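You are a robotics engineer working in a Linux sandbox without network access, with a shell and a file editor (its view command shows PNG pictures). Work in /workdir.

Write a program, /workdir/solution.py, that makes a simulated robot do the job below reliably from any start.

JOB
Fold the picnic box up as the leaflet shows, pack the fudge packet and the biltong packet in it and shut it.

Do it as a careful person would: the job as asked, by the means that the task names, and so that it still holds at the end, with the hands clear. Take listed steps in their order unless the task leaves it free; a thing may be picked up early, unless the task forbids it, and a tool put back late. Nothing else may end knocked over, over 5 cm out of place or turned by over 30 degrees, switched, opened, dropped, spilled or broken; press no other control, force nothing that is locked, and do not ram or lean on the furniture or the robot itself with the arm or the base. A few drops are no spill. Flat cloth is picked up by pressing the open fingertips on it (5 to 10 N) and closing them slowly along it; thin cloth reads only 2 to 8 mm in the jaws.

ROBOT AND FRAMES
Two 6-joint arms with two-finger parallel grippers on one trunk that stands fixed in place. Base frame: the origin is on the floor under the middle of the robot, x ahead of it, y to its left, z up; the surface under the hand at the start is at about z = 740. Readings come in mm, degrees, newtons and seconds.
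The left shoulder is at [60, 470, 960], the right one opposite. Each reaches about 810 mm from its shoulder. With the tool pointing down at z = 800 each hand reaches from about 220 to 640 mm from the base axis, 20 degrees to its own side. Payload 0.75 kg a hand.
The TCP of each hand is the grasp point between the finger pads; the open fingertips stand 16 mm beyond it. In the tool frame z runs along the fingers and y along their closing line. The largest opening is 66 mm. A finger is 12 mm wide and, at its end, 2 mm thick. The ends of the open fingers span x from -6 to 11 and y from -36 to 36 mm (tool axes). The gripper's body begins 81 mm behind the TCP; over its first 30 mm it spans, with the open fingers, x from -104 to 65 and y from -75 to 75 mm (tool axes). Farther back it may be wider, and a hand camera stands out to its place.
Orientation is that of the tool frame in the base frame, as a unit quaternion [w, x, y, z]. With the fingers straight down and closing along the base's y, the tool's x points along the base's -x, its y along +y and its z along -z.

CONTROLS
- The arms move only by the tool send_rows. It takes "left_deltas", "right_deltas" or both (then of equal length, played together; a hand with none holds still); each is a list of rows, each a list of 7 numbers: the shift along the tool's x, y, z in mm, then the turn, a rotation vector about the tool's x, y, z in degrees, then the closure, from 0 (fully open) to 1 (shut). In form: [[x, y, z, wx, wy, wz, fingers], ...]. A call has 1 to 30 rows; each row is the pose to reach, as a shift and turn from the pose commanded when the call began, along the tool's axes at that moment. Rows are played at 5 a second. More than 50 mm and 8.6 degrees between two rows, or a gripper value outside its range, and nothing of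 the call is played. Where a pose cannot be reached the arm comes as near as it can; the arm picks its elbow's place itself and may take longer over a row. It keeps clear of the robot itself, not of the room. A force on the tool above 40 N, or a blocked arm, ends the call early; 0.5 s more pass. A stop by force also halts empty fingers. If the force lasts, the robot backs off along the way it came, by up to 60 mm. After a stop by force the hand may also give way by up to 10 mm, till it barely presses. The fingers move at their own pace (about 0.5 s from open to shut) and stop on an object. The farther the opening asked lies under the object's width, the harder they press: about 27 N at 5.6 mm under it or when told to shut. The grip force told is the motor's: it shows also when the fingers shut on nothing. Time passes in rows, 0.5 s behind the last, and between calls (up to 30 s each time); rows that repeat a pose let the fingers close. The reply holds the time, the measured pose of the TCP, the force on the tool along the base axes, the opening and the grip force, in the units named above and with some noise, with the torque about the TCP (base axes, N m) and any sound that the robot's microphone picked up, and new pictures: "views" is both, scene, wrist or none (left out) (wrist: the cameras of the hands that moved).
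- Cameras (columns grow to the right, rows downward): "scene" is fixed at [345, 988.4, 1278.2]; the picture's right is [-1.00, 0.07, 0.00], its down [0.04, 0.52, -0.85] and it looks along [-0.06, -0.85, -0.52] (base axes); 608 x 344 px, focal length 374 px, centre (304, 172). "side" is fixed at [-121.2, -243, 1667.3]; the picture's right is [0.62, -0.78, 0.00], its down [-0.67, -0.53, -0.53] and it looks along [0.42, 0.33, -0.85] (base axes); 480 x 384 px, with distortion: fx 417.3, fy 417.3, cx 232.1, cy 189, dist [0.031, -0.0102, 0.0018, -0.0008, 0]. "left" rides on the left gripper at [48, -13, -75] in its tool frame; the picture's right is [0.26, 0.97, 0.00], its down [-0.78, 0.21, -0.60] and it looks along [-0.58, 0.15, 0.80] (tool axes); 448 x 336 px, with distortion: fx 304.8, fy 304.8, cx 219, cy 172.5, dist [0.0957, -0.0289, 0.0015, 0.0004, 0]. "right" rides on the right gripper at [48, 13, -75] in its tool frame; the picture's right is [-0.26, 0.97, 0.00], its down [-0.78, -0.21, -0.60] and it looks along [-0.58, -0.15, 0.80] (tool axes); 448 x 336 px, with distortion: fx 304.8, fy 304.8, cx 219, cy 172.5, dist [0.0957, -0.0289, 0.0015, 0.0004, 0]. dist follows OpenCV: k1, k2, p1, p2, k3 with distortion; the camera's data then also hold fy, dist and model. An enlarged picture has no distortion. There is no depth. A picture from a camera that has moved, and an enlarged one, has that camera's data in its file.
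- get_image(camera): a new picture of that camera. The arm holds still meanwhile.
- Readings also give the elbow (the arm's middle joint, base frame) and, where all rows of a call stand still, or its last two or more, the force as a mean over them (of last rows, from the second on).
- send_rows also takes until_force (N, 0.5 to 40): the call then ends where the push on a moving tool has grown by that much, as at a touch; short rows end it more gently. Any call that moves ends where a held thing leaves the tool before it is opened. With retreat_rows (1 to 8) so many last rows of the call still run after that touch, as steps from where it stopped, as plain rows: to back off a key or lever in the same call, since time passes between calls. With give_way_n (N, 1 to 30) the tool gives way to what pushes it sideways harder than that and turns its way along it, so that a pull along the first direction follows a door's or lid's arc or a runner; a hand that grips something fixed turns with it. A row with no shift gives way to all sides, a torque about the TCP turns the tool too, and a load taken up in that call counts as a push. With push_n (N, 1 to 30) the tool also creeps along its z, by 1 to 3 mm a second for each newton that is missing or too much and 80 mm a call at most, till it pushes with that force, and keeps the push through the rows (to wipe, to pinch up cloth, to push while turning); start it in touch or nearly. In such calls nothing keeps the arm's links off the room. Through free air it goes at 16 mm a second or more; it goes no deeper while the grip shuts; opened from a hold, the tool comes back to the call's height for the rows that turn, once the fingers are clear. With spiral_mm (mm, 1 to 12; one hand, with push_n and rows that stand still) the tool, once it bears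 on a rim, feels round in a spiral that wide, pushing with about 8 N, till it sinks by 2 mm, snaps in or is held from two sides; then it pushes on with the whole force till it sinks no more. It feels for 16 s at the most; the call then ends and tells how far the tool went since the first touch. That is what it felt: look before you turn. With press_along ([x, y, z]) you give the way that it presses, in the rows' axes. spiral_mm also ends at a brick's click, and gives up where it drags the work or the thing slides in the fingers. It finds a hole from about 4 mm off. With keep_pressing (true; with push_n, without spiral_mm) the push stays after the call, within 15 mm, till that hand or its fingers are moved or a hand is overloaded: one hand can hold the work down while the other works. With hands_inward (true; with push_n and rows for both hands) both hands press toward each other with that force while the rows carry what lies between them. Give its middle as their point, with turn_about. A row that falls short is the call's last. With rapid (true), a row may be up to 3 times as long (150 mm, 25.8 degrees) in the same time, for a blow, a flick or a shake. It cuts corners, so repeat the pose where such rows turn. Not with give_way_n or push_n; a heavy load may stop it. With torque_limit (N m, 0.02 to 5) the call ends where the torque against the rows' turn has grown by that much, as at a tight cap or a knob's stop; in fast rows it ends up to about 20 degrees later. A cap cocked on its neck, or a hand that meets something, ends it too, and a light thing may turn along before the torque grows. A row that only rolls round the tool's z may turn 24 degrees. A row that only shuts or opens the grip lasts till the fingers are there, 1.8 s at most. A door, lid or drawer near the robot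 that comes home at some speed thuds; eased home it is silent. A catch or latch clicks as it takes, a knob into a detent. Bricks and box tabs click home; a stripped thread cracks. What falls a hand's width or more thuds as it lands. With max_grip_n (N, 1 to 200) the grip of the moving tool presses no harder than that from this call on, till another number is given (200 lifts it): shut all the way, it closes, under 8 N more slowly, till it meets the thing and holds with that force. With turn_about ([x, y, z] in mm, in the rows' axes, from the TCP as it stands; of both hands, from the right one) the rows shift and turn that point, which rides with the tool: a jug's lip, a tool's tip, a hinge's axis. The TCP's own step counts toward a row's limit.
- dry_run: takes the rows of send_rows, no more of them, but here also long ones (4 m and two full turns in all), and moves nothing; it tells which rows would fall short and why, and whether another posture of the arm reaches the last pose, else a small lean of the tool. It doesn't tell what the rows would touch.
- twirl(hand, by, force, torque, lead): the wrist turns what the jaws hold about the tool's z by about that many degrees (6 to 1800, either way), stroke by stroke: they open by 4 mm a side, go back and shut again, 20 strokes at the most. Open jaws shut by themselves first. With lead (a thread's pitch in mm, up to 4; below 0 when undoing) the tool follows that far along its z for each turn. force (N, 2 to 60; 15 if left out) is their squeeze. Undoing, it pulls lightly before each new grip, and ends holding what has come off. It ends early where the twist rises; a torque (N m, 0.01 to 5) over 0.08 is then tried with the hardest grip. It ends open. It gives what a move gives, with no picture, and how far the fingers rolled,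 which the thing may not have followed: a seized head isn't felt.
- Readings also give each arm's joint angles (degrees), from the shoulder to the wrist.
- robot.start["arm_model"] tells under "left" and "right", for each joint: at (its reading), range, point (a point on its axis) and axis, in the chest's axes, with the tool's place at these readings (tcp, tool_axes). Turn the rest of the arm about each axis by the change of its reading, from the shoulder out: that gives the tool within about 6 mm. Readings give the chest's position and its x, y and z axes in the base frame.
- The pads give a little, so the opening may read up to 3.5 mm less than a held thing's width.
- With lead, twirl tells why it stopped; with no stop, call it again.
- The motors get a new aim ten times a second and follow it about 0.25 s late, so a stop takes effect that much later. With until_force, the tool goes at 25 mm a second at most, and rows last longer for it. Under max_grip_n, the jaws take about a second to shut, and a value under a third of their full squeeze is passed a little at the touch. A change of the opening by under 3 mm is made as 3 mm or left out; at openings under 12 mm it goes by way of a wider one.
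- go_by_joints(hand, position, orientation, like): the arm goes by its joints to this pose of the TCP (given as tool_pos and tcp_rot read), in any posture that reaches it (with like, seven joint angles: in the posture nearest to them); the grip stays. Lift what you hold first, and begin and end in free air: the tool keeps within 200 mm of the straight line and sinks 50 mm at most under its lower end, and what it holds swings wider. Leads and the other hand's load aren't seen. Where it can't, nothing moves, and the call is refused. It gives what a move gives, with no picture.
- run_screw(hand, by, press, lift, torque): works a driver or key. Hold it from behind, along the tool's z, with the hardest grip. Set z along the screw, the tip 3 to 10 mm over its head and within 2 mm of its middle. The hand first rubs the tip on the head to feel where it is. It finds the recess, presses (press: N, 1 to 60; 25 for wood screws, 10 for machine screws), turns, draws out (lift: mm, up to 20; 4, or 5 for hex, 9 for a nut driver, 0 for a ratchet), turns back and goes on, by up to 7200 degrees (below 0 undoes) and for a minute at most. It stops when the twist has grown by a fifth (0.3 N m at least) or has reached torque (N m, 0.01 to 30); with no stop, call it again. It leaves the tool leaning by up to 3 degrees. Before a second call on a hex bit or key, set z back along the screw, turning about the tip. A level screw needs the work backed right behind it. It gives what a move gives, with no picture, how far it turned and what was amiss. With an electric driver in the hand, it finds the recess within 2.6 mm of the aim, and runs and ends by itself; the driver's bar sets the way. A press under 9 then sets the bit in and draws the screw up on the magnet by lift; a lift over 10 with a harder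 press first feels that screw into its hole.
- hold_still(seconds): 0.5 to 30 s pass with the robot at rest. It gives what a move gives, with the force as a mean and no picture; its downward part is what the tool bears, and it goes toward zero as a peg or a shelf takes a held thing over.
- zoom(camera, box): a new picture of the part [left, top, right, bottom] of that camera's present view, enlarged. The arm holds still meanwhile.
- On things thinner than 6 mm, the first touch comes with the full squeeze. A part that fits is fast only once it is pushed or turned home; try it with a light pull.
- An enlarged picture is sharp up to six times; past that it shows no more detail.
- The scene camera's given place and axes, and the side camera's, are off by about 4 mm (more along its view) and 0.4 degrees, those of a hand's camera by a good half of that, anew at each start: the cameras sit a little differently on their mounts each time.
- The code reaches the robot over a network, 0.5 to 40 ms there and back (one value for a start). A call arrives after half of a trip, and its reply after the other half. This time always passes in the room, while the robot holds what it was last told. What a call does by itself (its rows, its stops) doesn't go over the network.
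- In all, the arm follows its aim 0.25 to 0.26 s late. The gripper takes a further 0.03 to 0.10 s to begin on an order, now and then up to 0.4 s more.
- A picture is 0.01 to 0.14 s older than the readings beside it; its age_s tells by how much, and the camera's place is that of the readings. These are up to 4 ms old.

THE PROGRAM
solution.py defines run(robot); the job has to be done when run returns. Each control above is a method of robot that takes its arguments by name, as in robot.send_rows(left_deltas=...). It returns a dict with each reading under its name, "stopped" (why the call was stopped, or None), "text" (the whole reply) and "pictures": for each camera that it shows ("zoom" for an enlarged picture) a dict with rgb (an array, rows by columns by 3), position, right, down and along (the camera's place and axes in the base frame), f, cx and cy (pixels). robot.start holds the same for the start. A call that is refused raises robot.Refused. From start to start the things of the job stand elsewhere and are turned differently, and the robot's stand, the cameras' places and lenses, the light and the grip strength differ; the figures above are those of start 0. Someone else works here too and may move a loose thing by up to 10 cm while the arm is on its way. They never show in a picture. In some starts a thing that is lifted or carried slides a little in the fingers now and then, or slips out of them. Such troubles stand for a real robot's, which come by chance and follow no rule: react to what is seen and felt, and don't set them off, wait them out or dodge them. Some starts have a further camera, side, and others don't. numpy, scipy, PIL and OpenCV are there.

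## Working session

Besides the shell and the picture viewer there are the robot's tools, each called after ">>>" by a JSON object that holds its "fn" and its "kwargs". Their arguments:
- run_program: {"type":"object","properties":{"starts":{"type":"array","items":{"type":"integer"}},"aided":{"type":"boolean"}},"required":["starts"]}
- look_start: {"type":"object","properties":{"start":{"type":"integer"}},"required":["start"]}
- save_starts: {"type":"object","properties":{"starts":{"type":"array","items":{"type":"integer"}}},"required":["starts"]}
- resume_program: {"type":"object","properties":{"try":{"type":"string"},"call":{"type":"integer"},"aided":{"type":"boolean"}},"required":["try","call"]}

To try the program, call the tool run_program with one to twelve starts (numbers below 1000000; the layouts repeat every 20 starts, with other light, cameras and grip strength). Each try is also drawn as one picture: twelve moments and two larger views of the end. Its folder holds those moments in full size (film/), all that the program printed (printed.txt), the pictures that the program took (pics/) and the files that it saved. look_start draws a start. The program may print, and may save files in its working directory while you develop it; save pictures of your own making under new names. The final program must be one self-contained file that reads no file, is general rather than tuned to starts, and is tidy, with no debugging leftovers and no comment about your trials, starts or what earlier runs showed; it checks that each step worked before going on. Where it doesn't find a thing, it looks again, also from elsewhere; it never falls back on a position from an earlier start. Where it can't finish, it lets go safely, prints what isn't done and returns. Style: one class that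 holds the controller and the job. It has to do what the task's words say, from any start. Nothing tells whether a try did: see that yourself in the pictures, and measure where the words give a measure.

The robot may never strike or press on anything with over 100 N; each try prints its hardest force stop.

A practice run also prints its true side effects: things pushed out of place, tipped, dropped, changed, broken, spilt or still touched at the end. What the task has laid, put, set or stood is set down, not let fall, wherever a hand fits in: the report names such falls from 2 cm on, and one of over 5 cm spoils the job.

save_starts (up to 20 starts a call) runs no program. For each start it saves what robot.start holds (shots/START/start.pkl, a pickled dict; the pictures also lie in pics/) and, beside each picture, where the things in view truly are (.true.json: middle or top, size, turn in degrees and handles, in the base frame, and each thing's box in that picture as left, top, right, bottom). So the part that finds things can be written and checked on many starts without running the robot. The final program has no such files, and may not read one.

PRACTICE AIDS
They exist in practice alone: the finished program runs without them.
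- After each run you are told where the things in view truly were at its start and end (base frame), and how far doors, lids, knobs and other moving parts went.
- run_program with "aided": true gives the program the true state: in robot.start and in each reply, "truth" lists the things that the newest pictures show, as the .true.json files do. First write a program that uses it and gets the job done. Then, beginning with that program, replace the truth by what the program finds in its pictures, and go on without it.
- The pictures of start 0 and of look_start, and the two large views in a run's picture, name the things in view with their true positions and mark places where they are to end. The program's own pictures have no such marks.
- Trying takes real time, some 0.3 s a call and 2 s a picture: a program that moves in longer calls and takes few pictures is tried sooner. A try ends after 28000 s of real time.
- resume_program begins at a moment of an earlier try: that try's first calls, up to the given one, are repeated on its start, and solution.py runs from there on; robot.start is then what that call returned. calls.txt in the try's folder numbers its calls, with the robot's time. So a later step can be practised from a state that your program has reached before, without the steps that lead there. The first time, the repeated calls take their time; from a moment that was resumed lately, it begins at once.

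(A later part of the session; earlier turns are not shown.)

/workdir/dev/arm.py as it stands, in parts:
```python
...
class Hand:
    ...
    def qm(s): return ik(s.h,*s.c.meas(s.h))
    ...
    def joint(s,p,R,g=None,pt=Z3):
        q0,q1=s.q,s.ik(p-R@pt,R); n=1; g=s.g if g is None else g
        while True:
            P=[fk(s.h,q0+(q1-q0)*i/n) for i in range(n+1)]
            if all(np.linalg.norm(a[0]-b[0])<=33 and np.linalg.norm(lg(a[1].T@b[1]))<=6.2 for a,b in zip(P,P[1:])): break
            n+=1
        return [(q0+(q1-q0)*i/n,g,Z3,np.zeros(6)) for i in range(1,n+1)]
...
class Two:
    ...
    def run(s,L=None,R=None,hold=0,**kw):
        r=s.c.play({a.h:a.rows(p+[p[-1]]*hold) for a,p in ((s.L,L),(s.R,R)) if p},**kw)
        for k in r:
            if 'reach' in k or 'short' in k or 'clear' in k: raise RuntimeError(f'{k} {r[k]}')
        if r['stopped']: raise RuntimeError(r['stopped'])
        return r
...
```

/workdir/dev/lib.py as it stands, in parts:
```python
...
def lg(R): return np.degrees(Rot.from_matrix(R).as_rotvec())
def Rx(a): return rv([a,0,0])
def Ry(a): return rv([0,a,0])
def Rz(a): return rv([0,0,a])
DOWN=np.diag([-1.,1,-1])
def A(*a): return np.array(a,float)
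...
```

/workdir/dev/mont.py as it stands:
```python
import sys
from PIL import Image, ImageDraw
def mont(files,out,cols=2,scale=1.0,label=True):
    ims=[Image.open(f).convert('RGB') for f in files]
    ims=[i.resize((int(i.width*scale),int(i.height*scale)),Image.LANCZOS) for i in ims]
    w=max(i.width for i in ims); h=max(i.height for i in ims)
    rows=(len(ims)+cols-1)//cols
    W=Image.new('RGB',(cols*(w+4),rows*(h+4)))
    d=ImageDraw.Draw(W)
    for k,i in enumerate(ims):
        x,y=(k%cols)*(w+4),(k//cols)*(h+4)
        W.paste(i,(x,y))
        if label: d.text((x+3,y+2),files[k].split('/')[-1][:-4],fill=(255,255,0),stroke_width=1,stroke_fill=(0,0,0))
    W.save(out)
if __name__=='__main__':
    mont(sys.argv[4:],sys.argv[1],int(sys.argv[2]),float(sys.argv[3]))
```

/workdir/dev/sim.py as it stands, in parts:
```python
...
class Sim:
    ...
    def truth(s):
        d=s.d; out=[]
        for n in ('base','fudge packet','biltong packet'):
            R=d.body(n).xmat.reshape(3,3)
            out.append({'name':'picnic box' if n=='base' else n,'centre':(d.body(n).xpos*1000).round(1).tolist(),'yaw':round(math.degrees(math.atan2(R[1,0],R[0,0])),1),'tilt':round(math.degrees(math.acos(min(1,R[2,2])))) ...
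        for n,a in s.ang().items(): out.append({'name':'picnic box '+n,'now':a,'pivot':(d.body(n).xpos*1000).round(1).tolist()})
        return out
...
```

>>> {"fn": "run_program", "kwargs": {"starts": [0,2,15,19], "aided": true}}

```text
start 0: the program ran to its end; ended at 27 s after 7 calls; force stops 0; side effects: none; picture: runs/049_start0/film.png
truly, at the start (base frame, mm): picnic box middle [320.0, 197.0, 741.0], turned -6.0 degrees; fudge packet middle [229.0, -144.0, 751.0], turned -96.0 degrees; picnic box inside top [321.0, 199.0, 743.0], turned -6.0 degrees; biltong packet middle [352.0, -195.0, 751.0], turned 99.0 degrees; picnic box leaflet middle [574.0, 311.0, 873.0], turned -90.0 degrees; picnic box inner wall middle [301.0, 21.0, 741.0], turned to 0.0 degrees (shut 90.0, open 0.0); picnic box right back ear middle [446.0, 301.0, 741.0], turned to 0.0 degrees (shut 90.0, open 0.0); picnic box wall top middle [304.0, 50.0, 741.0], turned to -0.0 degrees (shut 90.0, open 0.0); picnic box right lid wing middle [449.0, 419.0, 741.0], turned to 0.0 degrees (shut 90.0, open 0.0); soap mould leaflet middle [576.0, -126.0, 873.0], turned 90.0 degrees; picnic box back wall middle [334.0, 315.0, 741.0], turned to -0.0 degrees (shut 90.0, open 0.0); picnic box front wall middle [307.0, 80.0, 741.0], turned to -0.0 degrees (shut 90.0, open 0.0); picnic box right front ear middle [420.0, 68.0, 741.0], turned to -0.0 degrees (shut 90.0, open 0.0); picnic box lid middle [346.0, 427.0, 741.0], turned to 0.0 degrees (shut 90.0, open 0.0); picnic box right side middle [433.0, 185.0, 741.0], turned to 0.0 degrees (shut 90.0, open 0.0); picnic box left front ear middle [195.0, 93.0, 741.0], turned to -0.0 degrees (shut 90.0, open 0.0)
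truly, at the end (base frame, mm): picnic box middle [320.0, 197.0, 741.0], turned -6.0 degrees; fudge packet middle [229.0, -144.0, 751.0], turned -96.0 degrees; picnic box inside top [321.0, 199.0, 743.0], turned -6.0 degrees; biltong packet middle [352.0, -195.0, 751.0], turned 99.0 degrees; picnic box inner wall middle [301.0, 21.0, 741.0], turned to 0.0 degrees (shut 90.0, open 0.0); picnic box lid middle [346.0, 427.0, 741.0], turned to 0.0 degrees (shut 90.0, open 0.0); picnic box lid flap middle [358.0, 535.0, 741.0], turned to 0.0 degrees (shut 90.0, open 0.0); picnic box wall top middle [304.0, 50.0, 741.0], turned to -0.0 degrees (shut 90.0, open 0.0); picnic box left lid wing middle [244.0, 442.0, 741.0], turned to 0.0 degrees (shut 90.0, open 0.0); picnic box front wall middle [307.0, 80.0, 741.0], turned to -0.0 degrees (shut 90.0, open 0.0); picnic box right lid wing middle [449.0, 419.0, 741.0], turned to 0.0 degrees (shut 90.0, open 0.0); picnic box right front ear middle [420.0, 68.0, 741.0], turned to -0.0 degrees (shut 90.0, open 0.0); picnic box left front ear middle [195.0, 93.0, 741.0], turned to -0.0 degrees (shut 90.0, open 0.0); picnic box back wall middle [334.0, 315.0, 741.0], turned to -0.0 degrees (shut 90.0, open 0.0); picnic box left back ear middle [221.0, 327.0, 741.0], turned to 0.0 degrees (shut 90.0, open 0.0); picnic box right back ear middle [446.0, 301.0, 741.0], turned to 0.0 degrees (shut 90.0, open 0.0)
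truly, parts that move: picnic box inner wall turns from 90 (shut) to 0 (open) degrees: 0 at the start, 0 to 0 on the way, 0 at the end; picnic box right back ear turns from 90 (shut) to 0 (open) degrees: 0 at the start, 0 to 0 on the way, 0 at the end; picnic box wall top turns from 90 (shut) to 0 (open) degrees: -0 at the start, -0 to -0 on the way, -0 at the end; picnic box right lid wing turns from 90 (shut) to 0 (open) degrees: 0 at the start, 0 to 0 on the way, 0 at the end; picnic box back wall turns from 90 (shut) to 0 (open) degrees: -0 at the start, -0 to -0 on the way, -0 at the end; picnic box front wall turns from 90 (shut) to 0 (open) degrees: -0 at the start, -0 to -0 on the way, -0 at the end; picnic box right front ear turns from 90 (shut) to 0 (open) degrees: -0 at the start, -0 to -0 on the way, -0 at the end; picnic box lid turns from 90 (shut) to 0 (open) degrees: 0 at the start, 0 to 0 on the way, 0 at the end

start 2: the program ran to its end; ended at 26 s after 7 calls; force stops 0; side effects: none; picture: runs/049_start2/film.png
truly, at the start (base frame, mm): picnic box middle [382.0, 243.0, 741.0], turned 18.0 degrees; fudge packet middle [344.0, -33.0, 751.0], turned -106.0 degrees; picnic box inside top [382.0, 245.0, 743.0], turned 18.0 degrees; biltong packet middle [508.0, -43.0, 751.0], turned -108.0 degrees; picnic box left front ear middle [310.0, 97.0, 741.0], turned to -0.0 degrees (shut 90.0, open 0.0); picnic box inner wall middle [436.0, 74.0, 741.0], turned to -0.0 degrees (shut 90.0, open 0.0); picnic box wall top middle [427.0, 102.0, 741.0], turned to -0.0 degrees (shut 90.0, open 0.0); picnic box right side middle [490.0, 277.0, 741.0], turned to -0.0 degrees (shut 90.0, open 0.0); picnic box right back ear middle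 [455.0, 389.0, 741.0], turned to 0.0 degrees (shut 90.0, open 0.0); picnic box front wall middle [418.0, 130.0, 741.0], turned to -0.0 degrees (shut 90.0, open 0.0); picnic box back wall middle [347.0, 356.0, 741.0], turned to -0.0 degrees (shut 90.0, open 0.0); picnic box leaflet middle [672.0, 412.0, 873.0], turned -90.0 degrees; picnic box right front ear middle [526.0, 165.0, 741.0], turned to -0.0 degrees (shut 90.0, open 0.0); picnic box left side middle [275.0, 209.0, 741.0], turned to 0.0 degrees (shut 90.0, open 0.0); picnic box left back ear middle [239.0, 321.0, 741.0], turned to 0.0 degrees (shut 90.0, open 0.0); picnic box right lid wing middle [410.0, 498.0, 741.0], turned to 0.0 degrees (shut 90.0, open 0.0)
truly, at the end (base frame, mm): picnic box middle [382.0, 243.0, 741.0], turned 18.0 degrees; fudge packet middle [344.0, -33.0, 751.0], turned -106.0 degrees; picnic box inside top [382.0, 245.0, 743.0], turned 18.0 degrees; biltong packet middle [508.0, -43.0, 751.0], turned -108.0 degrees; picnic box lid flap middle [280.0, 567.0, 741.0], turned to 0.0 degrees (shut 90.0, open 0.0); picnic box lid middle [313.0, 463.0, 741.0], turned to 0.0 degrees (shut 90.0, open 0.0); picnic box inner wall middle [436.0, 74.0, 741.0], turned to -0.0 degrees (shut 90.0, open 0.0); picnic box wall top middle [427.0, 102.0, 741.0], turned to -0.0 degrees (shut 90.0, open 0.0); picnic box left front ear middle [310.0, 97.0, 741.0], turned to -0.0 degrees (shut 90.0, open 0.0); picnic box right lid wing middle [410.0, 498.0, 741.0], turned to 0.0 degrees (shut 90.0, open 0.0); picnic box front wall middle [418.0, 130.0, 741.0], turned to -0.0 degrees (shut 90.0, open 0.0); picnic box left lid wing middle [214.0, 436.0, 741.0], turned to 0.0 degrees (shut 90.0, open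 0.0); picnic box back wall middle [347.0, 356.0, 741.0], turned to -0.0 degrees (shut 90.0, open 0.0); picnic box right back ear middle [455.0, 389.0, 741.0], turned to 0.0 degrees (shut 90.0, open 0.0); picnic box right front ear middle [526.0, 165.0, 741.0], turned to -0.0 degrees (shut 90.0, open 0.0); picnic box left side middle [275.0, 209.0, 741.0], turned to 0.0 degrees (shut 90.0, open 0.0)
truly, parts that move: picnic box left front ear turns from 90 (shut) to 0 (open) degrees: -0 at the start, -0 to -0 on the way, -0 at the end; picnic box inner wall turns from 90 (shut) to 0 (open) degrees: -0 at the start, -0 to -0 on the way, -0 at the end; picnic box wall top turns from 90 (shut) to 0 (open) degrees: -0 at the start, -0 to -0 on the way, -0 at the end; picnic box right side turns from 90 (shut) to 0 (open) degrees: -0 at the start, -0 to -0 on the way, -0 at the end; picnic box right back ear turns from 90 (shut) to 0 (open) degrees: 0 at the start, 0 to 0 on the way, 0 at the end; picnic box front wall turns from 90 (shut) to 0 (open) degrees: -0 at the start, -0 to -0 on the way, -0 at the end; picnic box back wall turns from 90 (shut) to 0 (open) degrees: -0 at the start, -0 to -0 on the way, -0 at the end; picnic box right front ear turns from 90 (shut) to 0 (open) degrees: -0 at the start, -0 to -0 on the way, -0 at the end

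start 15: the program ran to its end; ended at 27 s after 7 calls; force stops 0; side effects: none; picture: runs/049_start15/film.png
truly, at the start (base frame, mm): picnic box middle [336.0, 21.0, 741.0], turned 0.0 degrees; fudge packet middle [317.0, -226.0, 751.0], turned -157.0 degrees; picnic box inside top [336.0, 23.0, 743.0], turned 0.0 degrees; biltong packet middle [338.0, -355.0, 751.0], turned -135.0 degrees; picnic box back wall middle [337.0, 139.0, 741.0], turned to -0.0 degrees (shut 90.0, open 0.0); picnic box right side middle [449.0, 20.0, 741.0], turned to 0.0 degrees (shut 90.0, open 0.0); picnic box left side middle [223.0, 22.0, 741.0], turned to 0.0 degrees (shut 90.0, open 0.0); picnic box right back ear middle [450.0, 138.0, 741.0], turned to 0.0 degrees (shut 90.0, open 0.0); picnic box inner wall middle [335.0, -157.0, 741.0], turned to -0.0 degrees (shut 90.0, open 0.0); picnic box front wall middle [335.0, -97.0, 741.0], turned to -0.0 degrees (shut 90.0, open 0.0); picnic box left back ear middle [224.0, 139.0, 741.0], turned to 0.0 degrees (shut 90.0, open 0.0); soap mould leaflet middle [626.0, -226.0, 873.0], turned 90.0 degrees; picnic box wall top middle [335.0, -127.0, 741.0], turned to -0.0 degrees (shut 90.0, open 0.0); picnic box right front ear middle [448.0, -97.0, 741.0], turned to -0.0 degrees (shut 90.0, open 0.0); picnic box left front ear middle [222.0, -96.0, 741.0], turned to -0.0 degrees (shut 90.0, open 0.0); picnic box lid middle [337.0, 252.0, 741.0], turned to 0.0 degrees (shut 90.0, open 0.0)
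truly, at the end (base frame, mm): picnic box middle [336.0, 21.0, 741.0], turned 0.0 degrees; fudge packet middle [317.0, -226.0, 751.0], turned -157.0 degrees; picnic box inside top [336.0, 23.0, 743.0], turned 0.0 degrees; biltong packet middle [338.0, -355.0, 751.0], turned -135.0 degrees; picnic box inner wall middle [335.0, -157.0, 741.0], turned to -0.0 degrees (shut 90.0, open 0.0); picnic box lid flap middle [338.0, 361.0, 741.0], turned to 0.0 degrees (shut 90.0, open 0.0); picnic box lid middle [337.0, 252.0, 741.0], turned to 0.0 degrees (shut 90.0, open 0.0); picnic box wall top middle [335.0, -127.0, 741.0], turned to -0.0 degrees (shut 90.0, open 0.0); picnic box left lid wing middle [235.0, 256.0, 741.0], turned to 0.0 degrees (shut 90.0, open 0.0); picnic box front wall middle [335.0, -97.0, 741.0], turned to -0.0 degrees (shut 90.0, open 0.0); picnic box left front ear middle [222.0, -96.0, 741.0], turned to -0.0 degrees (shut 90.0, open 0.0); picnic box right lid wing middle [440.0, 255.0, 741.0], turned to 0.0 degrees (shut 90.0, open 0.0); picnic box right front ear middle [448.0, -97.0, 741.0], turned to -0.0 degrees (shut 90.0, open 0.0); picnic box back wall middle [337.0, 139.0, 741.0], turned to -0.0 degrees (shut 90.0, open 0.0); picnic box left back ear middle [224.0, 139.0, 741.0], turned to 0.0 degrees (shut 90.0, open 0.0); picnic box right back ear middle [450.0, 138.0, 741.0], turned to 0.0 degrees (shut 90.0, open 0.0)
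truly, parts that move: picnic box back wall turns from 90 (shut) to 0 (open) degrees: -0 at the start, -0 to -0 on the way, -0 at the end; picnic box right side turns from 90 (shut) to 0 (open) degrees: 0 at the start, 0 to 0 on the way, 0 at the end; picnic box left side turns from 90 (shut) to 0 (open) degrees: 0 at the start, 0 to 0 on the way, 0 at the end; picnic box right back ear turns from 90 (shut) to 0 (open) degrees: 0 at the start, 0 to 0 on the way, 0 at the end; picnic box inner wall turns from 90 (shut) to 0 (open) degrees: -0 at the start, -0 to -0 on the way, -0 at the end; picnic box front wall turns from 90 (shut) to 0 (open) degrees: -0 at the start, -0 to -0 on the way, -0 at the end; picnic box left back ear turns from 90 (shut) to 0 (open) degrees: 0 at the start, 0 to 0 on the way, 0 at the end; picnic box wall top turns from 90 (shut) to 0 (open) degrees: -0 at the start, -0 to -0 on the way, -0 at the end

start 19: the program ran to its end; ended at 27 s after 7 calls; force stops 0; side effects: none; picture: runs/049_start19/film.png
truly, at the start (base frame, mm): picnic box middle [365.0, 109.0, 741.0], turned 34.0 degrees; fudge packet middle [371.0, -221.0, 751.0], turned 112.0 degrees; picnic box inside top [364.0, 111.0, 743.0], turned 34.0 degrees; biltong packet middle [483.0, -143.0, 751.0], turned -59.0 degrees; picnic box back wall middle [299.0, 208.0, 741.0], turned to -0.0 degrees (shut 90.0, open 0.0); picnic box left side middle [271.0, 46.0, 741.0], turned to 0.0 degrees (shut 90.0, open 0.0); picnic box left back ear middle [206.0, 144.0, 741.0], turned to 0.0 degrees (shut 90.0, open 0.0); picnic box right side middle [459.0, 172.0, 741.0], turned to -0.0 degrees (shut 90.0, open 0.0); picnic box right back ear middle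 [393.0, 270.0, 741.0], turned to 0.0 degrees (shut 90.0, open 0.0); picnic box lid middle [236.0, 302.0, 741.0], turned to -0.0 degrees (shut 90.0, open 0.0); picnic box front wall middle [431.0, 11.0, 741.0], turned to -0.0 degrees (shut 90.0, open 0.0); picnic box left lid wing middle [149.0, 247.0, 741.0], turned to 0.0 degrees (shut 90.0, open 0.0); picnic box left front ear middle [336.0, -51.0, 741.0], turned to -0.0 degrees (shut 90.0, open 0.0); picnic box wall top middle [447.0, -14.0, 741.0], turned to -0.0 degrees (shut 90.0, open 0.0); picnic box right lid wing middle [320.0, 362.0, 741.0], turned to 0.0 degrees (shut 90.0, open 0.0); picnic box right front ear middle [524.0, 75.0, 741.0], turned to -0.0 degrees (shut 90.0, open 0.0)
truly, at the end (base frame, mm): picnic box middle [365.0, 109.0, 741.0], turned 34.0 degrees; fudge packet middle [371.0, -221.0, 751.0], turned 112.0 degrees; picnic box inside top [364.0, 111.0, 743.0], turned 34.0 degrees; biltong packet middle [483.0, -143.0, 751.0], turned -59.0 degrees; picnic box left front ear middle [336.0, -51.0, 741.0], turned to -0.0 degrees (shut 90.0, open 0.0); picnic box right lid wing middle [320.0, 362.0, 741.0], turned to 0.0 degrees (shut 90.0, open 0.0); picnic box inner wall middle [464.0, -38.0, 741.0], turned to -0.0 degrees (shut 90.0, open 0.0); picnic box lid middle [236.0, 302.0, 741.0], turned to -0.0 degrees (shut 90.0, open 0.0); picnic box wall top middle [447.0, -14.0, 741.0], turned to -0.0 degrees (shut 90.0, open 0.0); picnic box front wall middle [431.0, 11.0, 741.0], turned to -0.0 degrees (shut 90.0, open 0.0); picnic box lid flap middle [176.0, 392.0, 741.0], turned to 0.0 degrees (shut 90.0, open 0.0); picnic box right back ear middle [393.0, 270.0, 741.0], turned to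 0.0 degrees (shut 90.0, open 0.0); picnic box back wall middle [299.0, 208.0, 741.0], turned to -0.0 degrees (shut 90.0, open 0.0); picnic box left side middle [271.0, 46.0, 741.0], turned to 0.0 degrees (shut 90.0, open 0.0); picnic box left lid wing middle [149.0, 247.0, 741.0], turned to 0.0 degrees (shut 90.0, open 0.0); picnic box right front ear middle [524.0, 75.0, 741.0], turned to -0.0 degrees (shut 90.0, open 0.0)
truly, parts that move: picnic box back wall turns from 90 (shut) to 0 (open) degrees: -0 at the start, -0 to -0 on the way, -0 at the end; picnic box left side turns from 90 (shut) to 0 (open) degrees: 0 at the start, 0 to 0 on the way, 0 at the end; picnic box left back ear turns from 90 (shut) to 0 (open) degrees: 0 at the start, 0 to 0 on the way, 0 at the end; picnic box right side turns from 90 (shut) to 0 (open) degrees: -0 at the start, -0 to -0 on the way, -0 at the end; picnic box right back ear turns from 90 (shut) to 0 (open) degrees: 0 at the start, 0 to 0 on the way, 0 at the end; picnic box lid turns from 90 (shut) to 0 (open) degrees: -0 at the start, -0 to -0 on the way, -0 at the end; picnic box front wall turns from 90 (shut) to 0 (open) degrees: -0 at the start, -0 to -0 on the way, -0 at the end; picnic box left lid wing turns from 90 (shut) to 0 (open) degrees: 0 at the start, 0 to 0 on the way, 0 at the end
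```

```bash
cd /workdir; for s in 0 2 15 19; do head -1 runs/049_start$s/out.txt; tail -1 runs/049_start$s/out.txt; done; ls runs/049_start0/pics/*.png; python3 dev/mont.py dev/m.png 4 0.9 $(ls runs/049_start0/pics/*.png | grep -v /000_)
```

```text
1798504938.2877579
1798504985.291906 26.5
1798504938.8811252
1798504986.2789679 26.4
1798504938.68725
1798504985.9971716 27.2
1798504938.2070932
1798504985.110399 26.5
runs/049_start0/pics/000_left.png
runs/049_start0/pics/000_right.png
runs/049_start0/pics/000_scene.png
runs/049_start0/pics/000_side.png
runs/049_start0/pics/001_left.png
runs/049_start0/pics/001_right.png
runs/049_start0/pics/002_left.png
runs/049_start0/pics/002_right.png
runs/049_start0/pics/004_left.png
runs/049_start0/pics/004_right.png
runs/049_start0/pics/005_left.png
runs/049_start0/pics/005_right.png
runs/049_start0/pics/007_left.png
runs/049_start0/pics/007_right.png
runs/049_start0/pics/009_left.png
runs/049_start0/pics/009_right.png
runs/049_start0/pics/010_left.png
runs/049_start0/pics/010_right.png
```

View /workdir/dev/m.png

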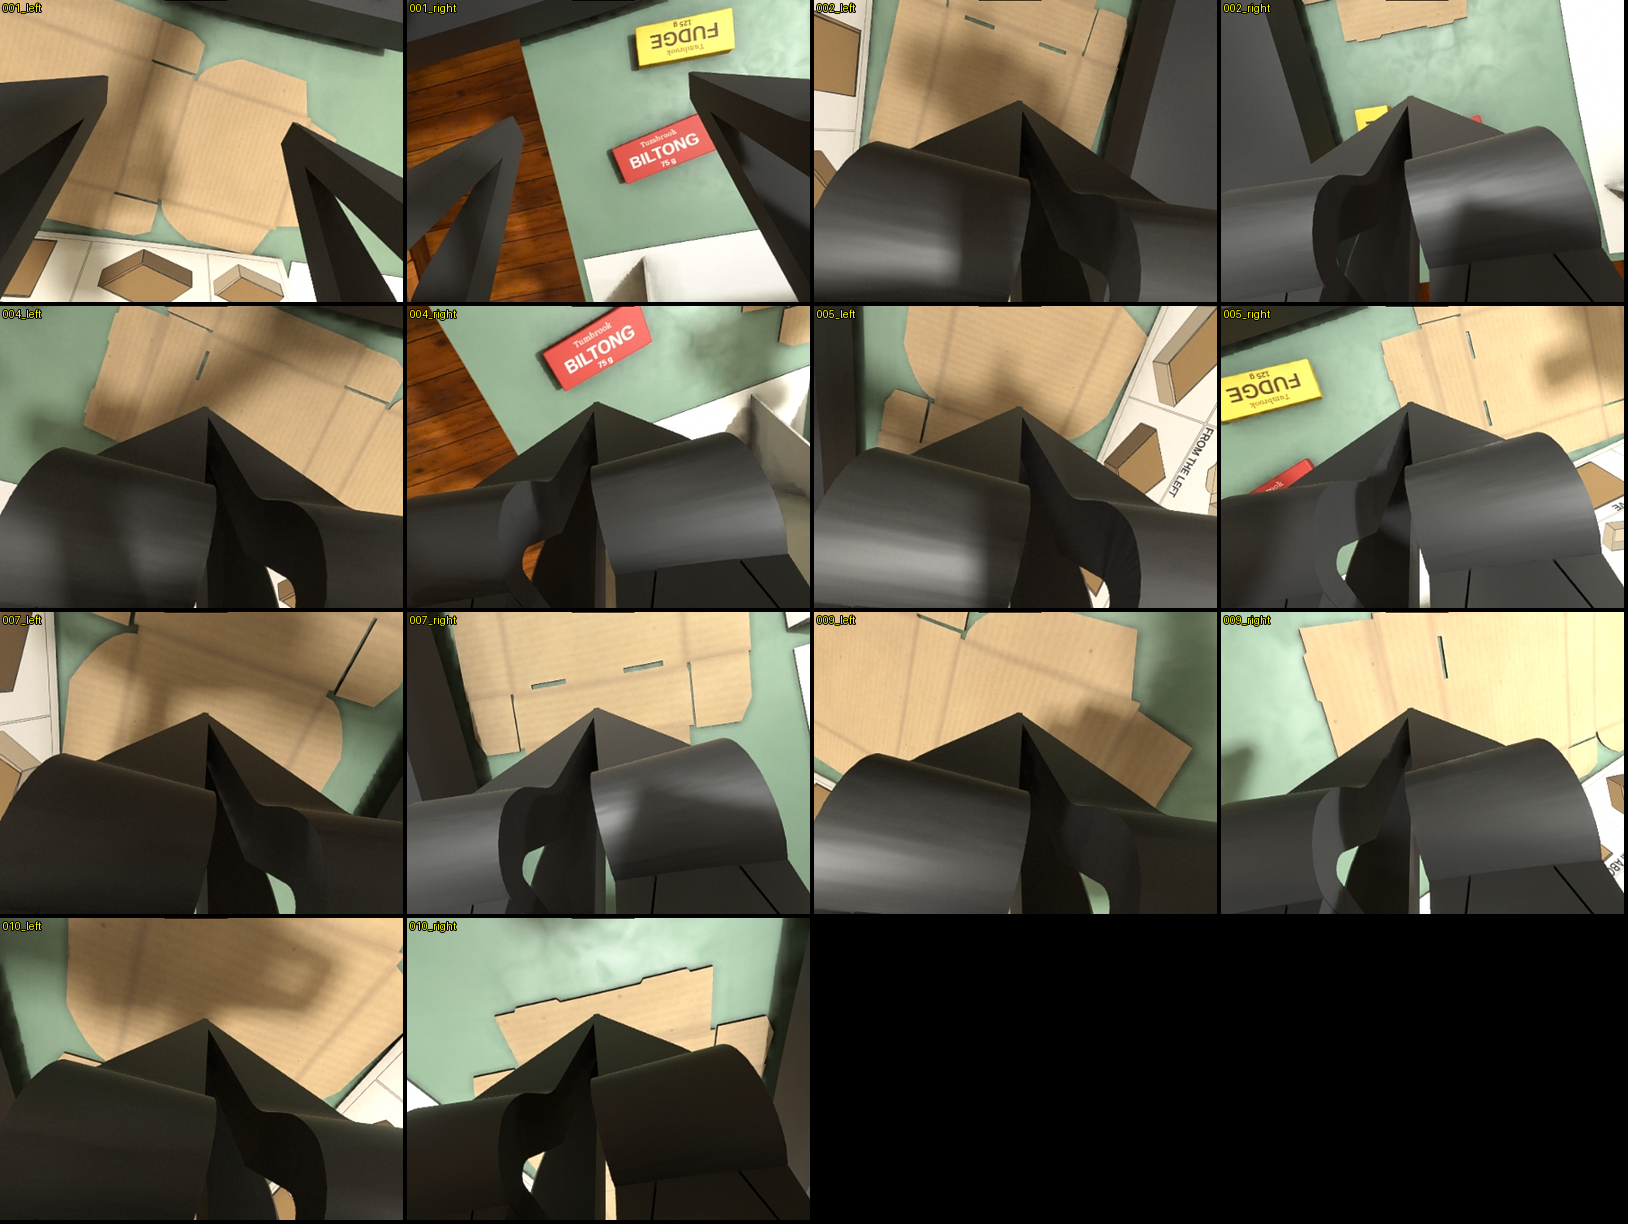

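```bash
cd /workdir; cat > dev/e41.py <<'E'
CAMAX={'left':A(-.58,.15,.8),'right':A(-.58,-.15,.8)}; CAMP={'left':A(48,-13,-75),'right':A(48,13,-75)}
def views(B,Q):
    V=[((A(320,330,1090),Ry(28)@DOWN),(A(320,-230,1090),Ry(28)@DOWN)),
       ((A(360,170,1070),Rx(-30)@Rz(90)@DOWN),(A(360,-200,1070),Rx(30)@Rz(-90)@DOWN)),
       ((A(360,430,1050),Rx(-5)@Rz(-90)@DOWN),(A(330,-70,1050),Ry(20)@Rx(15)@DOWN))]
    def aim(h,u,v,d,R):
        return (B+Q@A(u,v,0)-R@(CAMAX[h]*d+CAMP[h]),R)
    for l,r in (((0,280,290,Rx(-10)@Rz(90)@DOWN),(0,-190,290,Rx(35)@Rz(-90)@DOWN)),
                ((20,250,290,Rx(-30)@Ry(15)@DOWN),(20,-110,290,Rx(35)@Ry(15)@DOWN)),
                ((0,130,290,Rx(-5)@Rz(-90)@DOWN),(0,-50,290,Rx(10)@Rz(90)@DOWN))):
        V.append((aim('left',*l),aim('right',*r)))
    return V
def main(c,robot):
    import time,re
    b=c.truth['picnic box']; B=A(*b['centre']); B[2]=740; T=Two(c,{h:[0]*9 for h in H}); c.log[0]['ff']=[]
    print(time.time())
    for l,r in views(B,Rz(b['yaw'])):
        P={}
        for a,(p,R) in zip((T.L,T.R),(l,r)):
            p=A(np.clip(p[0],290,380),p[1],p[2])
            try: P[a.h[0].upper()]=a.joint(p,R,0)
            except ValueError as e: print(e)
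        if P:
            T.run(**P,hold=1,views='wrist')
            for a in (T.L,T.R): c.log[0]['ff'].append((a.h,a.q.copy(),a.dir.copy(),a.qm()))
    print(time.time(),c.r['time'])
    T.run(L=T.L.joint(A(330,200,900),DOWN,0),R=T.R.joint(A(330,-350,950),DOWN,0))
    rng=np.random.default_rng(int(B[0]*B[1])); p0,R0=c.cmd['left']; out=[]
    for k in range(22):
        R=Rx(rng.choice([0,-rng.uniform(0,40)]))@Ry(rng.choice([0,rng.uniform(-20,15)]))@Rz(rng.choice([-90,90,0,rng.uniform(-130,130)]))@DOWN; g=float(rng.choice([0,1])); z=rng.choice([757,757,rng.uniform(757,860)]); y=rng.uniform(100,300)
        xs=np.linspace(330,168,28); rows=[[float(v) for v in (*(R0.T@(A(*P)-p0)),*lg(R0.T@R),g)] for P in [(330,y,900),(330,y,z)]+[(x,y,z) for x in xs]]
        try: r=robot.dry_run(left_deltas=rows)
        except robot.Refused as e: print(e); continue
        t=r.get('left hand would fall short',''); m=re.search(r'\(row (\d+): (.*?); short by ([\d.]+)',t)
        if m and int(m[1])>2: out.append((R,g,y,z,xs[int(m[1])-3],float(m[3]),m[2]))
        else: print(t[:200])
    c.log[0]['keep']=out
E
dev/mk dev/arm.py dev/e41.py; python3 - <<'E'
import pickle
for k in range(20):
    s=pickle.load(open(f'/workdir/shots/{k}/start.pkl','rb')); print(s['chest position'],end=' ')
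print(s['arm_model']['left']); print([k for k in s])
E
```

```text
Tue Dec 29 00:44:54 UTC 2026
[0.2, 0.1, 960.0] [0.1, -0.1, 960.0] [-0.1, -0.2, 960.0] [0.2, -0.1, 960.1] [0.0, 0.0, 959.9] [0.0, 0.0, 960.1] [-0.1, 0.1, 959.8] [-0.2, 0.0, 960.0] [-0.1, 0.2, 960.0] [0.1, -0.0, 959.9] [-0.2, 0.0, 960.2] [0.1, -0.2, 959.8] [0.1, 0.1, 960.1] [-0.0, 0.1, 960.0] [-0.0, -0.1, 960.1] [-0.1, 0.1, 959.9] [-0.1, 0.1, 959.8] [-0.1, -0.1, 960.1] [-0.1, 0.0, 960.0] [-0.0, -0.0, 960.0] {'at': [50.83, 11.42, 0.0, 84.16, 0.03, 85.77, 50.56], 'range': [[-175.0, 175.0], [-104.0, 70.0], [0.0, 0.0], [2.0, 178.0], [-175.0, 175.0], [-105.0, 126.0], [-175.0, 175.0]], 'point': [[60.0, 470.0, -48.0], [60.0, 470.0, 0.0], [60.0, 470.0, 0.0], [134.4, 378.7, 282.3], [260.1, 224.4, 262.9], [323.0, 147.2, 253.1], [321.4, 149.1, 148.4]], 'axis': [[0.0, 0.0, -1.0], [0.7753, 0.6316, 0.0], [0.0, 0.0, 0.0], [0.7753, 0.6316, 0.0], [-0.6286, 0.7716, 0.0971], [0.7752, 0.6317, -0.0006], [0.0153, -0.0178, 0.9997]], 'slides': [False, False, False, False, False, False, False], 'tcp': [320.0, 150.8, 53.5], 'tool_axes': [[-0.9999, 0.0037, 0.0145], [0.004, 0.9998, 0.0177], [-0.0145, 0.0178, -0.9997]]}
['stopped', 'text', 'time', 'left_tool_pos', 'left_tcp_rot', 'left_force', 'left_ft_torque', 'left_finger_gap', 'left_grasp_force', 'left_joint angles', 'left_elbow', 'right_tool_pos', 'right_tcp_rot', 'right_force', 'right_ft_torque', 'right_finger_gap', 'right_grasp_force', 'right_joint angles', 'right_elbow', 'chest position', 'chest axes', 'pictures', 'arm_model']
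```

>>> {"fn": "run_program", "kwargs": {"starts": [0,1,2,3,5,7,8,10,11,15,16,17], "aided": true}}

```text
start 0: the program ran to its end; ended at 33 s after 31 calls; force stops 0; side effects: none; picture: runs/050_start0/film.png
truly, at the start (base frame, mm): picnic box middle [320.0, 197.0, 741.0], turned -6.0 degrees; fudge packet middle [229.0, -144.0, 751.0], turned -96.0 degrees; picnic box inside top [321.0, 199.0, 743.0], turned -6.0 degrees; biltong packet middle [352.0, -195.0, 751.0], turned 99.0 degrees; picnic box leaflet middle [574.0, 311.0, 873.0], turned -90.0 degrees; picnic box inner wall middle [301.0, 21.0, 741.0], turned to 0.0 degrees (shut 90.0, open 0.0); picnic box right back ear middle [446.0, 301.0, 741.0], turned to 0.0 degrees (shut 90.0, open 0.0); picnic box wall top middle [304.0, 50.0, 741.0], turned to -0.0 degrees (shut 90.0, open 0.0); picnic box right lid wing middle [449.0, 419.0, 741.0], turned to 0.0 degrees (shut 90.0, open 0.0); soap mould leaflet middle [576.0, -126.0, 873.0], turned 90.0 degrees; picnic box back wall middle [334.0, 315.0, 741.0], turned to -0.0 degrees (shut 90.0, open 0.0); picnic box front wall middle [307.0, 80.0, 741.0], turned to -0.0 degrees (shut 90.0, open 0.0); picnic box right front ear middle [420.0, 68.0, 741.0], turned to -0.0 degrees (shut 90.0, open 0.0); picnic box lid middle [346.0, 427.0, 741.0], turned to 0.0 degrees (shut 90.0, open 0.0); picnic box right side middle [433.0, 185.0, 741.0], turned to 0.0 degrees (shut 90.0, open 0.0); picnic box left front ear middle [195.0, 93.0, 741.0], turned to -0.0 degrees (shut 90.0, open 0.0)
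truly, at the end (base frame, mm): picnic box middle [320.0, 197.0, 741.0], turned -6.0 degrees; fudge packet middle [229.0, -144.0, 751.0], turned -96.0 degrees; picnic box inside top [321.0, 199.0, 743.0], turned -6.0 degrees; biltong packet middle [352.0, -195.0, 751.0], turned 99.0 degrees; picnic box right side middle [433.0, 185.0, 741.0], turned to 0.0 degrees (shut 90.0, open 0.0); picnic box back wall middle [334.0, 315.0, 741.0], turned to -0.0 degrees (shut 90.0, open 0.0); picnic box left side middle [208.0, 210.0, 741.0], turned to 0.0 degrees (shut 90.0, open 0.0); picnic box front wall middle [307.0, 80.0, 741.0], turned to -0.0 degrees (shut 90.0, open 0.0); picnic box right back ear middle [446.0, 301.0, 741.0], turned to 0.0 degrees (shut 90.0, open 0.0); picnic box wall top middle [304.0, 50.0, 741.0], turned to -0.0 degrees (shut 90.0, open 0.0); picnic box left back ear middle [221.0, 327.0, 741.0], turned to 0.0 degrees (shut 90.0, open 0.0); picnic box right front ear middle [420.0, 68.0, 741.0], turned to -0.0 degrees (shut 90.0, open 0.0); picnic box left front ear middle [195.0, 93.0, 741.0], turned to -0.0 degrees (shut 90.0, open 0.0); picnic box inner wall middle [301.0, 21.0, 741.0], turned to 0.0 degrees (shut 90.0, open 0.0); picnic box leaflet middle [574.0, 311.0, 873.0], turned -90.0 degrees; picnic box lid middle [346.0, 427.0, 741.0], turned to 0.0 degrees (shut 90.0, open 0.0)
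truly, parts that move: picnic box inner wall turns from 90 (shut) to 0 (open) degrees: 0 at the start, 0 to 0 on the way, 0 at the end; picnic box right back ear turns from 90 (shut) to 0 (open) degrees: 0 at the start, 0 to 0 on the way, 0 at the end; picnic box wall top turns from 90 (shut) to 0 (open) degrees: -0 at the start, -0 to -0 on the way, -0 at the end; picnic box right lid wing turns from 90 (shut) to 0 (open) degrees: 0 at the start, 0 to 0 on the way, 0 at the end; picnic box back wall turns from 90 (shut) to 0 (open) degrees: -0 at the start, -0 to -0 on the way, -0 at the end; picnic box front wall turns from 90 (shut) to 0 (open) degrees: -0 at the start, -0 to -0 on the way, -0 at the end; picnic box right front ear turns from 90 (shut) to 0 (open) degrees: -0 at the start, -0 to -0 on the way, -0 at the end; picnic box lid turns from 90 (shut) to 0 (open) degrees: 0 at the start, 0 to 0 on the way, 0 at the end

start 1: the program ran to its end; ended at 33 s after 31 calls; force stops 0; side effects: none; picture: runs/050_start1/film.png
truly, at the start (base frame, mm): picnic box middle [281.0, 186.0, 741.0], turned 19.0 degrees; fudge packet middle [292.0, -224.0, 751.0], turned 102.0 degrees; picnic box inside top [281.0, 187.0, 743.0], turned 19.0 degrees; biltong packet middle [397.0, -139.0, 751.0], turned -61.0 degrees; picnic box front wall middle [319.0, 74.0, 741.0], turned to -0.0 degrees (shut 90.0, open 0.0); picnic box wall top middle [328.0, 45.0, 741.0], turned to -0.0 degrees (shut 90.0, open 0.0); picnic box right front ear middle [426.0, 110.0, 741.0], turned to -0.0 degrees (shut 90.0, open 0.0); picnic box right side middle [388.0, 222.0, 741.0], turned to -0.0 degrees (shut 90.0, open 0.0); picnic box inner wall middle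 [338.0, 17.0, 741.0], turned to -0.0 degrees (shut 90.0, open 0.0); soap mould leaflet middle [576.0, -126.0, 873.0], turned 90.0 degrees; picnic box left front ear middle [211.0, 38.0, 741.0], turned to -0.0 degrees (shut 90.0, open 0.0); picnic box left side middle [174.0, 150.0, 741.0], turned to 0.0 degrees (shut 90.0, open 0.0); picnic box back wall middle [244.0, 298.0, 741.0], turned to -0.0 degrees (shut 90.0, open 0.0); picnic box right back ear middle [351.0, 333.0, 741.0], turned to 0.0 degrees (shut 90.0, open 0.0); picnic box leaflet middle [574.0, 311.0, 873.0], turned -90.0 degrees; picnic box left back ear middle [137.0, 261.0, 741.0], turned to 0.0 degrees (shut 90.0, open 0.0)
truly, at the end (base frame, mm): picnic box middle [281.0, 186.0, 741.0], turned 19.0 degrees; fudge packet middle [292.0, -224.0, 751.0], turned 102.0 degrees; picnic box inside top [281.0, 187.0, 743.0], turned 19.0 degrees; biltong packet middle [397.0, -139.0, 751.0], turned -61.0 degrees; picnic box right side middle [388.0, 222.0, 741.0], turned to -0.0 degrees (shut 90.0, open 0.0); picnic box back wall middle [244.0, 298.0, 741.0], turned to -0.0 degrees (shut 90.0, open 0.0); picnic box right back ear middle [351.0, 333.0, 741.0], turned to 0.0 degrees (shut 90.0, open 0.0); picnic box front wall middle [319.0, 74.0, 741.0], turned to -0.0 degrees (shut 90.0, open 0.0); picnic box right front ear middle [426.0, 110.0, 741.0], turned to -0.0 degrees (shut 90.0, open 0.0); picnic box wall top middle [328.0, 45.0, 741.0], turned to -0.0 degrees (shut 90.0, open 0.0); picnic box left side middle [174.0, 150.0, 741.0], turned to 0.0 degrees (shut 90.0, open 0.0); picnic box inner wall middle [338.0, 17.0, 741.0], turned to -0.0 degrees (shut 90.0, open 0.0); picnic box left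 back ear middle [137.0, 261.0, 741.0], turned to 0.0 degrees (shut 90.0, open 0.0); picnic box left front ear middle [211.0, 38.0, 741.0], turned to -0.0 degrees (shut 90.0, open 0.0); picnic box leaflet middle [574.0, 311.0, 873.0], turned -90.0 degrees; picnic box lid middle [208.0, 405.0, 741.0], turned to 0.0 degrees (shut 90.0, open 0.0)
truly, parts that move: picnic box front wall turns from 90 (shut) to 0 (open) degrees: -0 at the start, -0 to -0 on the way, -0 at the end; picnic box wall top turns from 90 (shut) to 0 (open) degrees: -0 at the start, -0 to -0 on the way, -0 at the end; picnic box right front ear turns from 90 (shut) to 0 (open) degrees: -0 at the start, -0 to -0 on the way, -0 at the end; picnic box right side turns from 90 (shut) to 0 (open) degrees: -0 at the start, -0 to -0 on the way, -0 at the end; picnic box inner wall turns from 90 (shut) to 0 (open) degrees: -0 at the start, -0 to -0 on the way, -0 at the end; picnic box left front ear turns from 90 (shut) to 0 (open) degrees: -0 at the start, -0 to -0 on the way, -0 at the end; picnic box left side turns from 90 (shut) to 0 (open) degrees: 0 at the start, 0 to 0 on the way, 0 at the end; picnic box back wall turns from 90 (shut) to 0 (open) degrees: -0 at the start, -0 to -0 on the way, -0 at the end

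start 2: the program ran to its end; ended at 33 s after 31 calls; force stops 0; side effects: none; picture: runs/050_start2/film.png
truly, at the start (base frame, mm): picnic box middle [382.0, 243.0, 741.0], turned 18.0 degrees; fudge packet middle [344.0, -33.0, 751.0], turned -106.0 degrees; picnic box inside top [382.0, 245.0, 743.0], turned 18.0 degrees; biltong packet middle [508.0, -43.0, 751.0], turned -108.0 degrees; picnic box left front ear middle [310.0, 97.0, 741.0], turned to -0.0 degrees (shut 90.0, open 0.0); picnic box inner wall middle [436.0, 74.0, 741.0], turned to -0.0 degrees (shut 90.0, open 0.0); picnic box wall top middle [427.0, 102.0, 741.0], turned to -0.0 degrees (shut 90.0, open 0.0); picnic box right side middle [490.0, 277.0, 741.0], turned to -0.0 degrees (shut 90.0, open 0.0); picnic box right back ear middle [455.0, 389.0, 741.0], turned to 0.0 degrees (shut 90.0, open 0.0); picnic box front wall middle [418.0, 130.0, 741.0], turned to -0.0 degrees (shut 90.0, open 0.0); picnic box back wall middle [347.0, 356.0, 741.0], turned to -0.0 degrees (shut 90.0, open 0.0); picnic box leaflet middle [672.0, 412.0, 873.0], turned -90.0 degrees; picnic box right front ear middle [526.0, 165.0, 741.0], turned to -0.0 degrees (shut 90.0, open 0.0); picnic box left side middle [275.0, 209.0, 741.0], turned to 0.0 degrees (shut 90.0, open 0.0); picnic box left back ear middle [239.0, 321.0, 741.0], turned to 0.0 degrees (shut 90.0, open 0.0); picnic box right lid wing middle [410.0, 498.0, 741.0], turned to 0.0 degrees (shut 90.0, open 0.0)
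truly, at the end (base frame, mm): picnic box middle [382.0, 243.0, 741.0], turned 18.0 degrees; fudge packet middle [344.0, -33.0, 751.0], turned -106.0 degrees; picnic box inside top [382.0, 245.0, 743.0], turned 18.0 degrees; biltong packet middle [508.0, -43.0, 751.0], turned -108.0 degrees; picnic box left side middle [275.0, 209.0, 741.0], turned to 0.0 degrees (shut 90.0, open 0.0); picnic box left front ear middle [310.0, 97.0, 741.0], turned to -0.0 degrees (shut 90.0, open 0.0); picnic box front wall middle [418.0, 130.0, 741.0], turned to -0.0 degrees (shut 90.0, open 0.0); picnic box wall top middle [427.0, 102.0, 741.0], turned to -0.0 degrees (shut 90.0, open 0.0); picnic box left back ear middle [239.0, 321.0, 741.0], turned to 0.0 degrees (shut 90.0, open 0.0); picnic box back wall middle [347.0, 356.0, 741.0], turned to -0.0 degrees (shut 90.0, open 0.0); picnic box inner wall middle [436.0, 74.0, 741.0], turned to -0.0 degrees (shut 90.0, open 0.0); picnic box right side middle [490.0, 277.0, 741.0], turned to -0.0 degrees (shut 90.0, open 0.0); picnic box right front ear middle [526.0, 165.0, 741.0], turned to -0.0 degrees (shut 90.0, open 0.0); picnic box right back ear middle [455.0, 389.0, 741.0], turned to 0.0 degrees (shut 90.0, open 0.0); picnic box left lid wing middle [214.0, 436.0, 741.0], turned to 0.0 degrees (shut 90.0, open 0.0); picnic box lid middle [313.0, 463.0, 741.0], turned to 0.0 degrees (shut 90.0, open 0.0)
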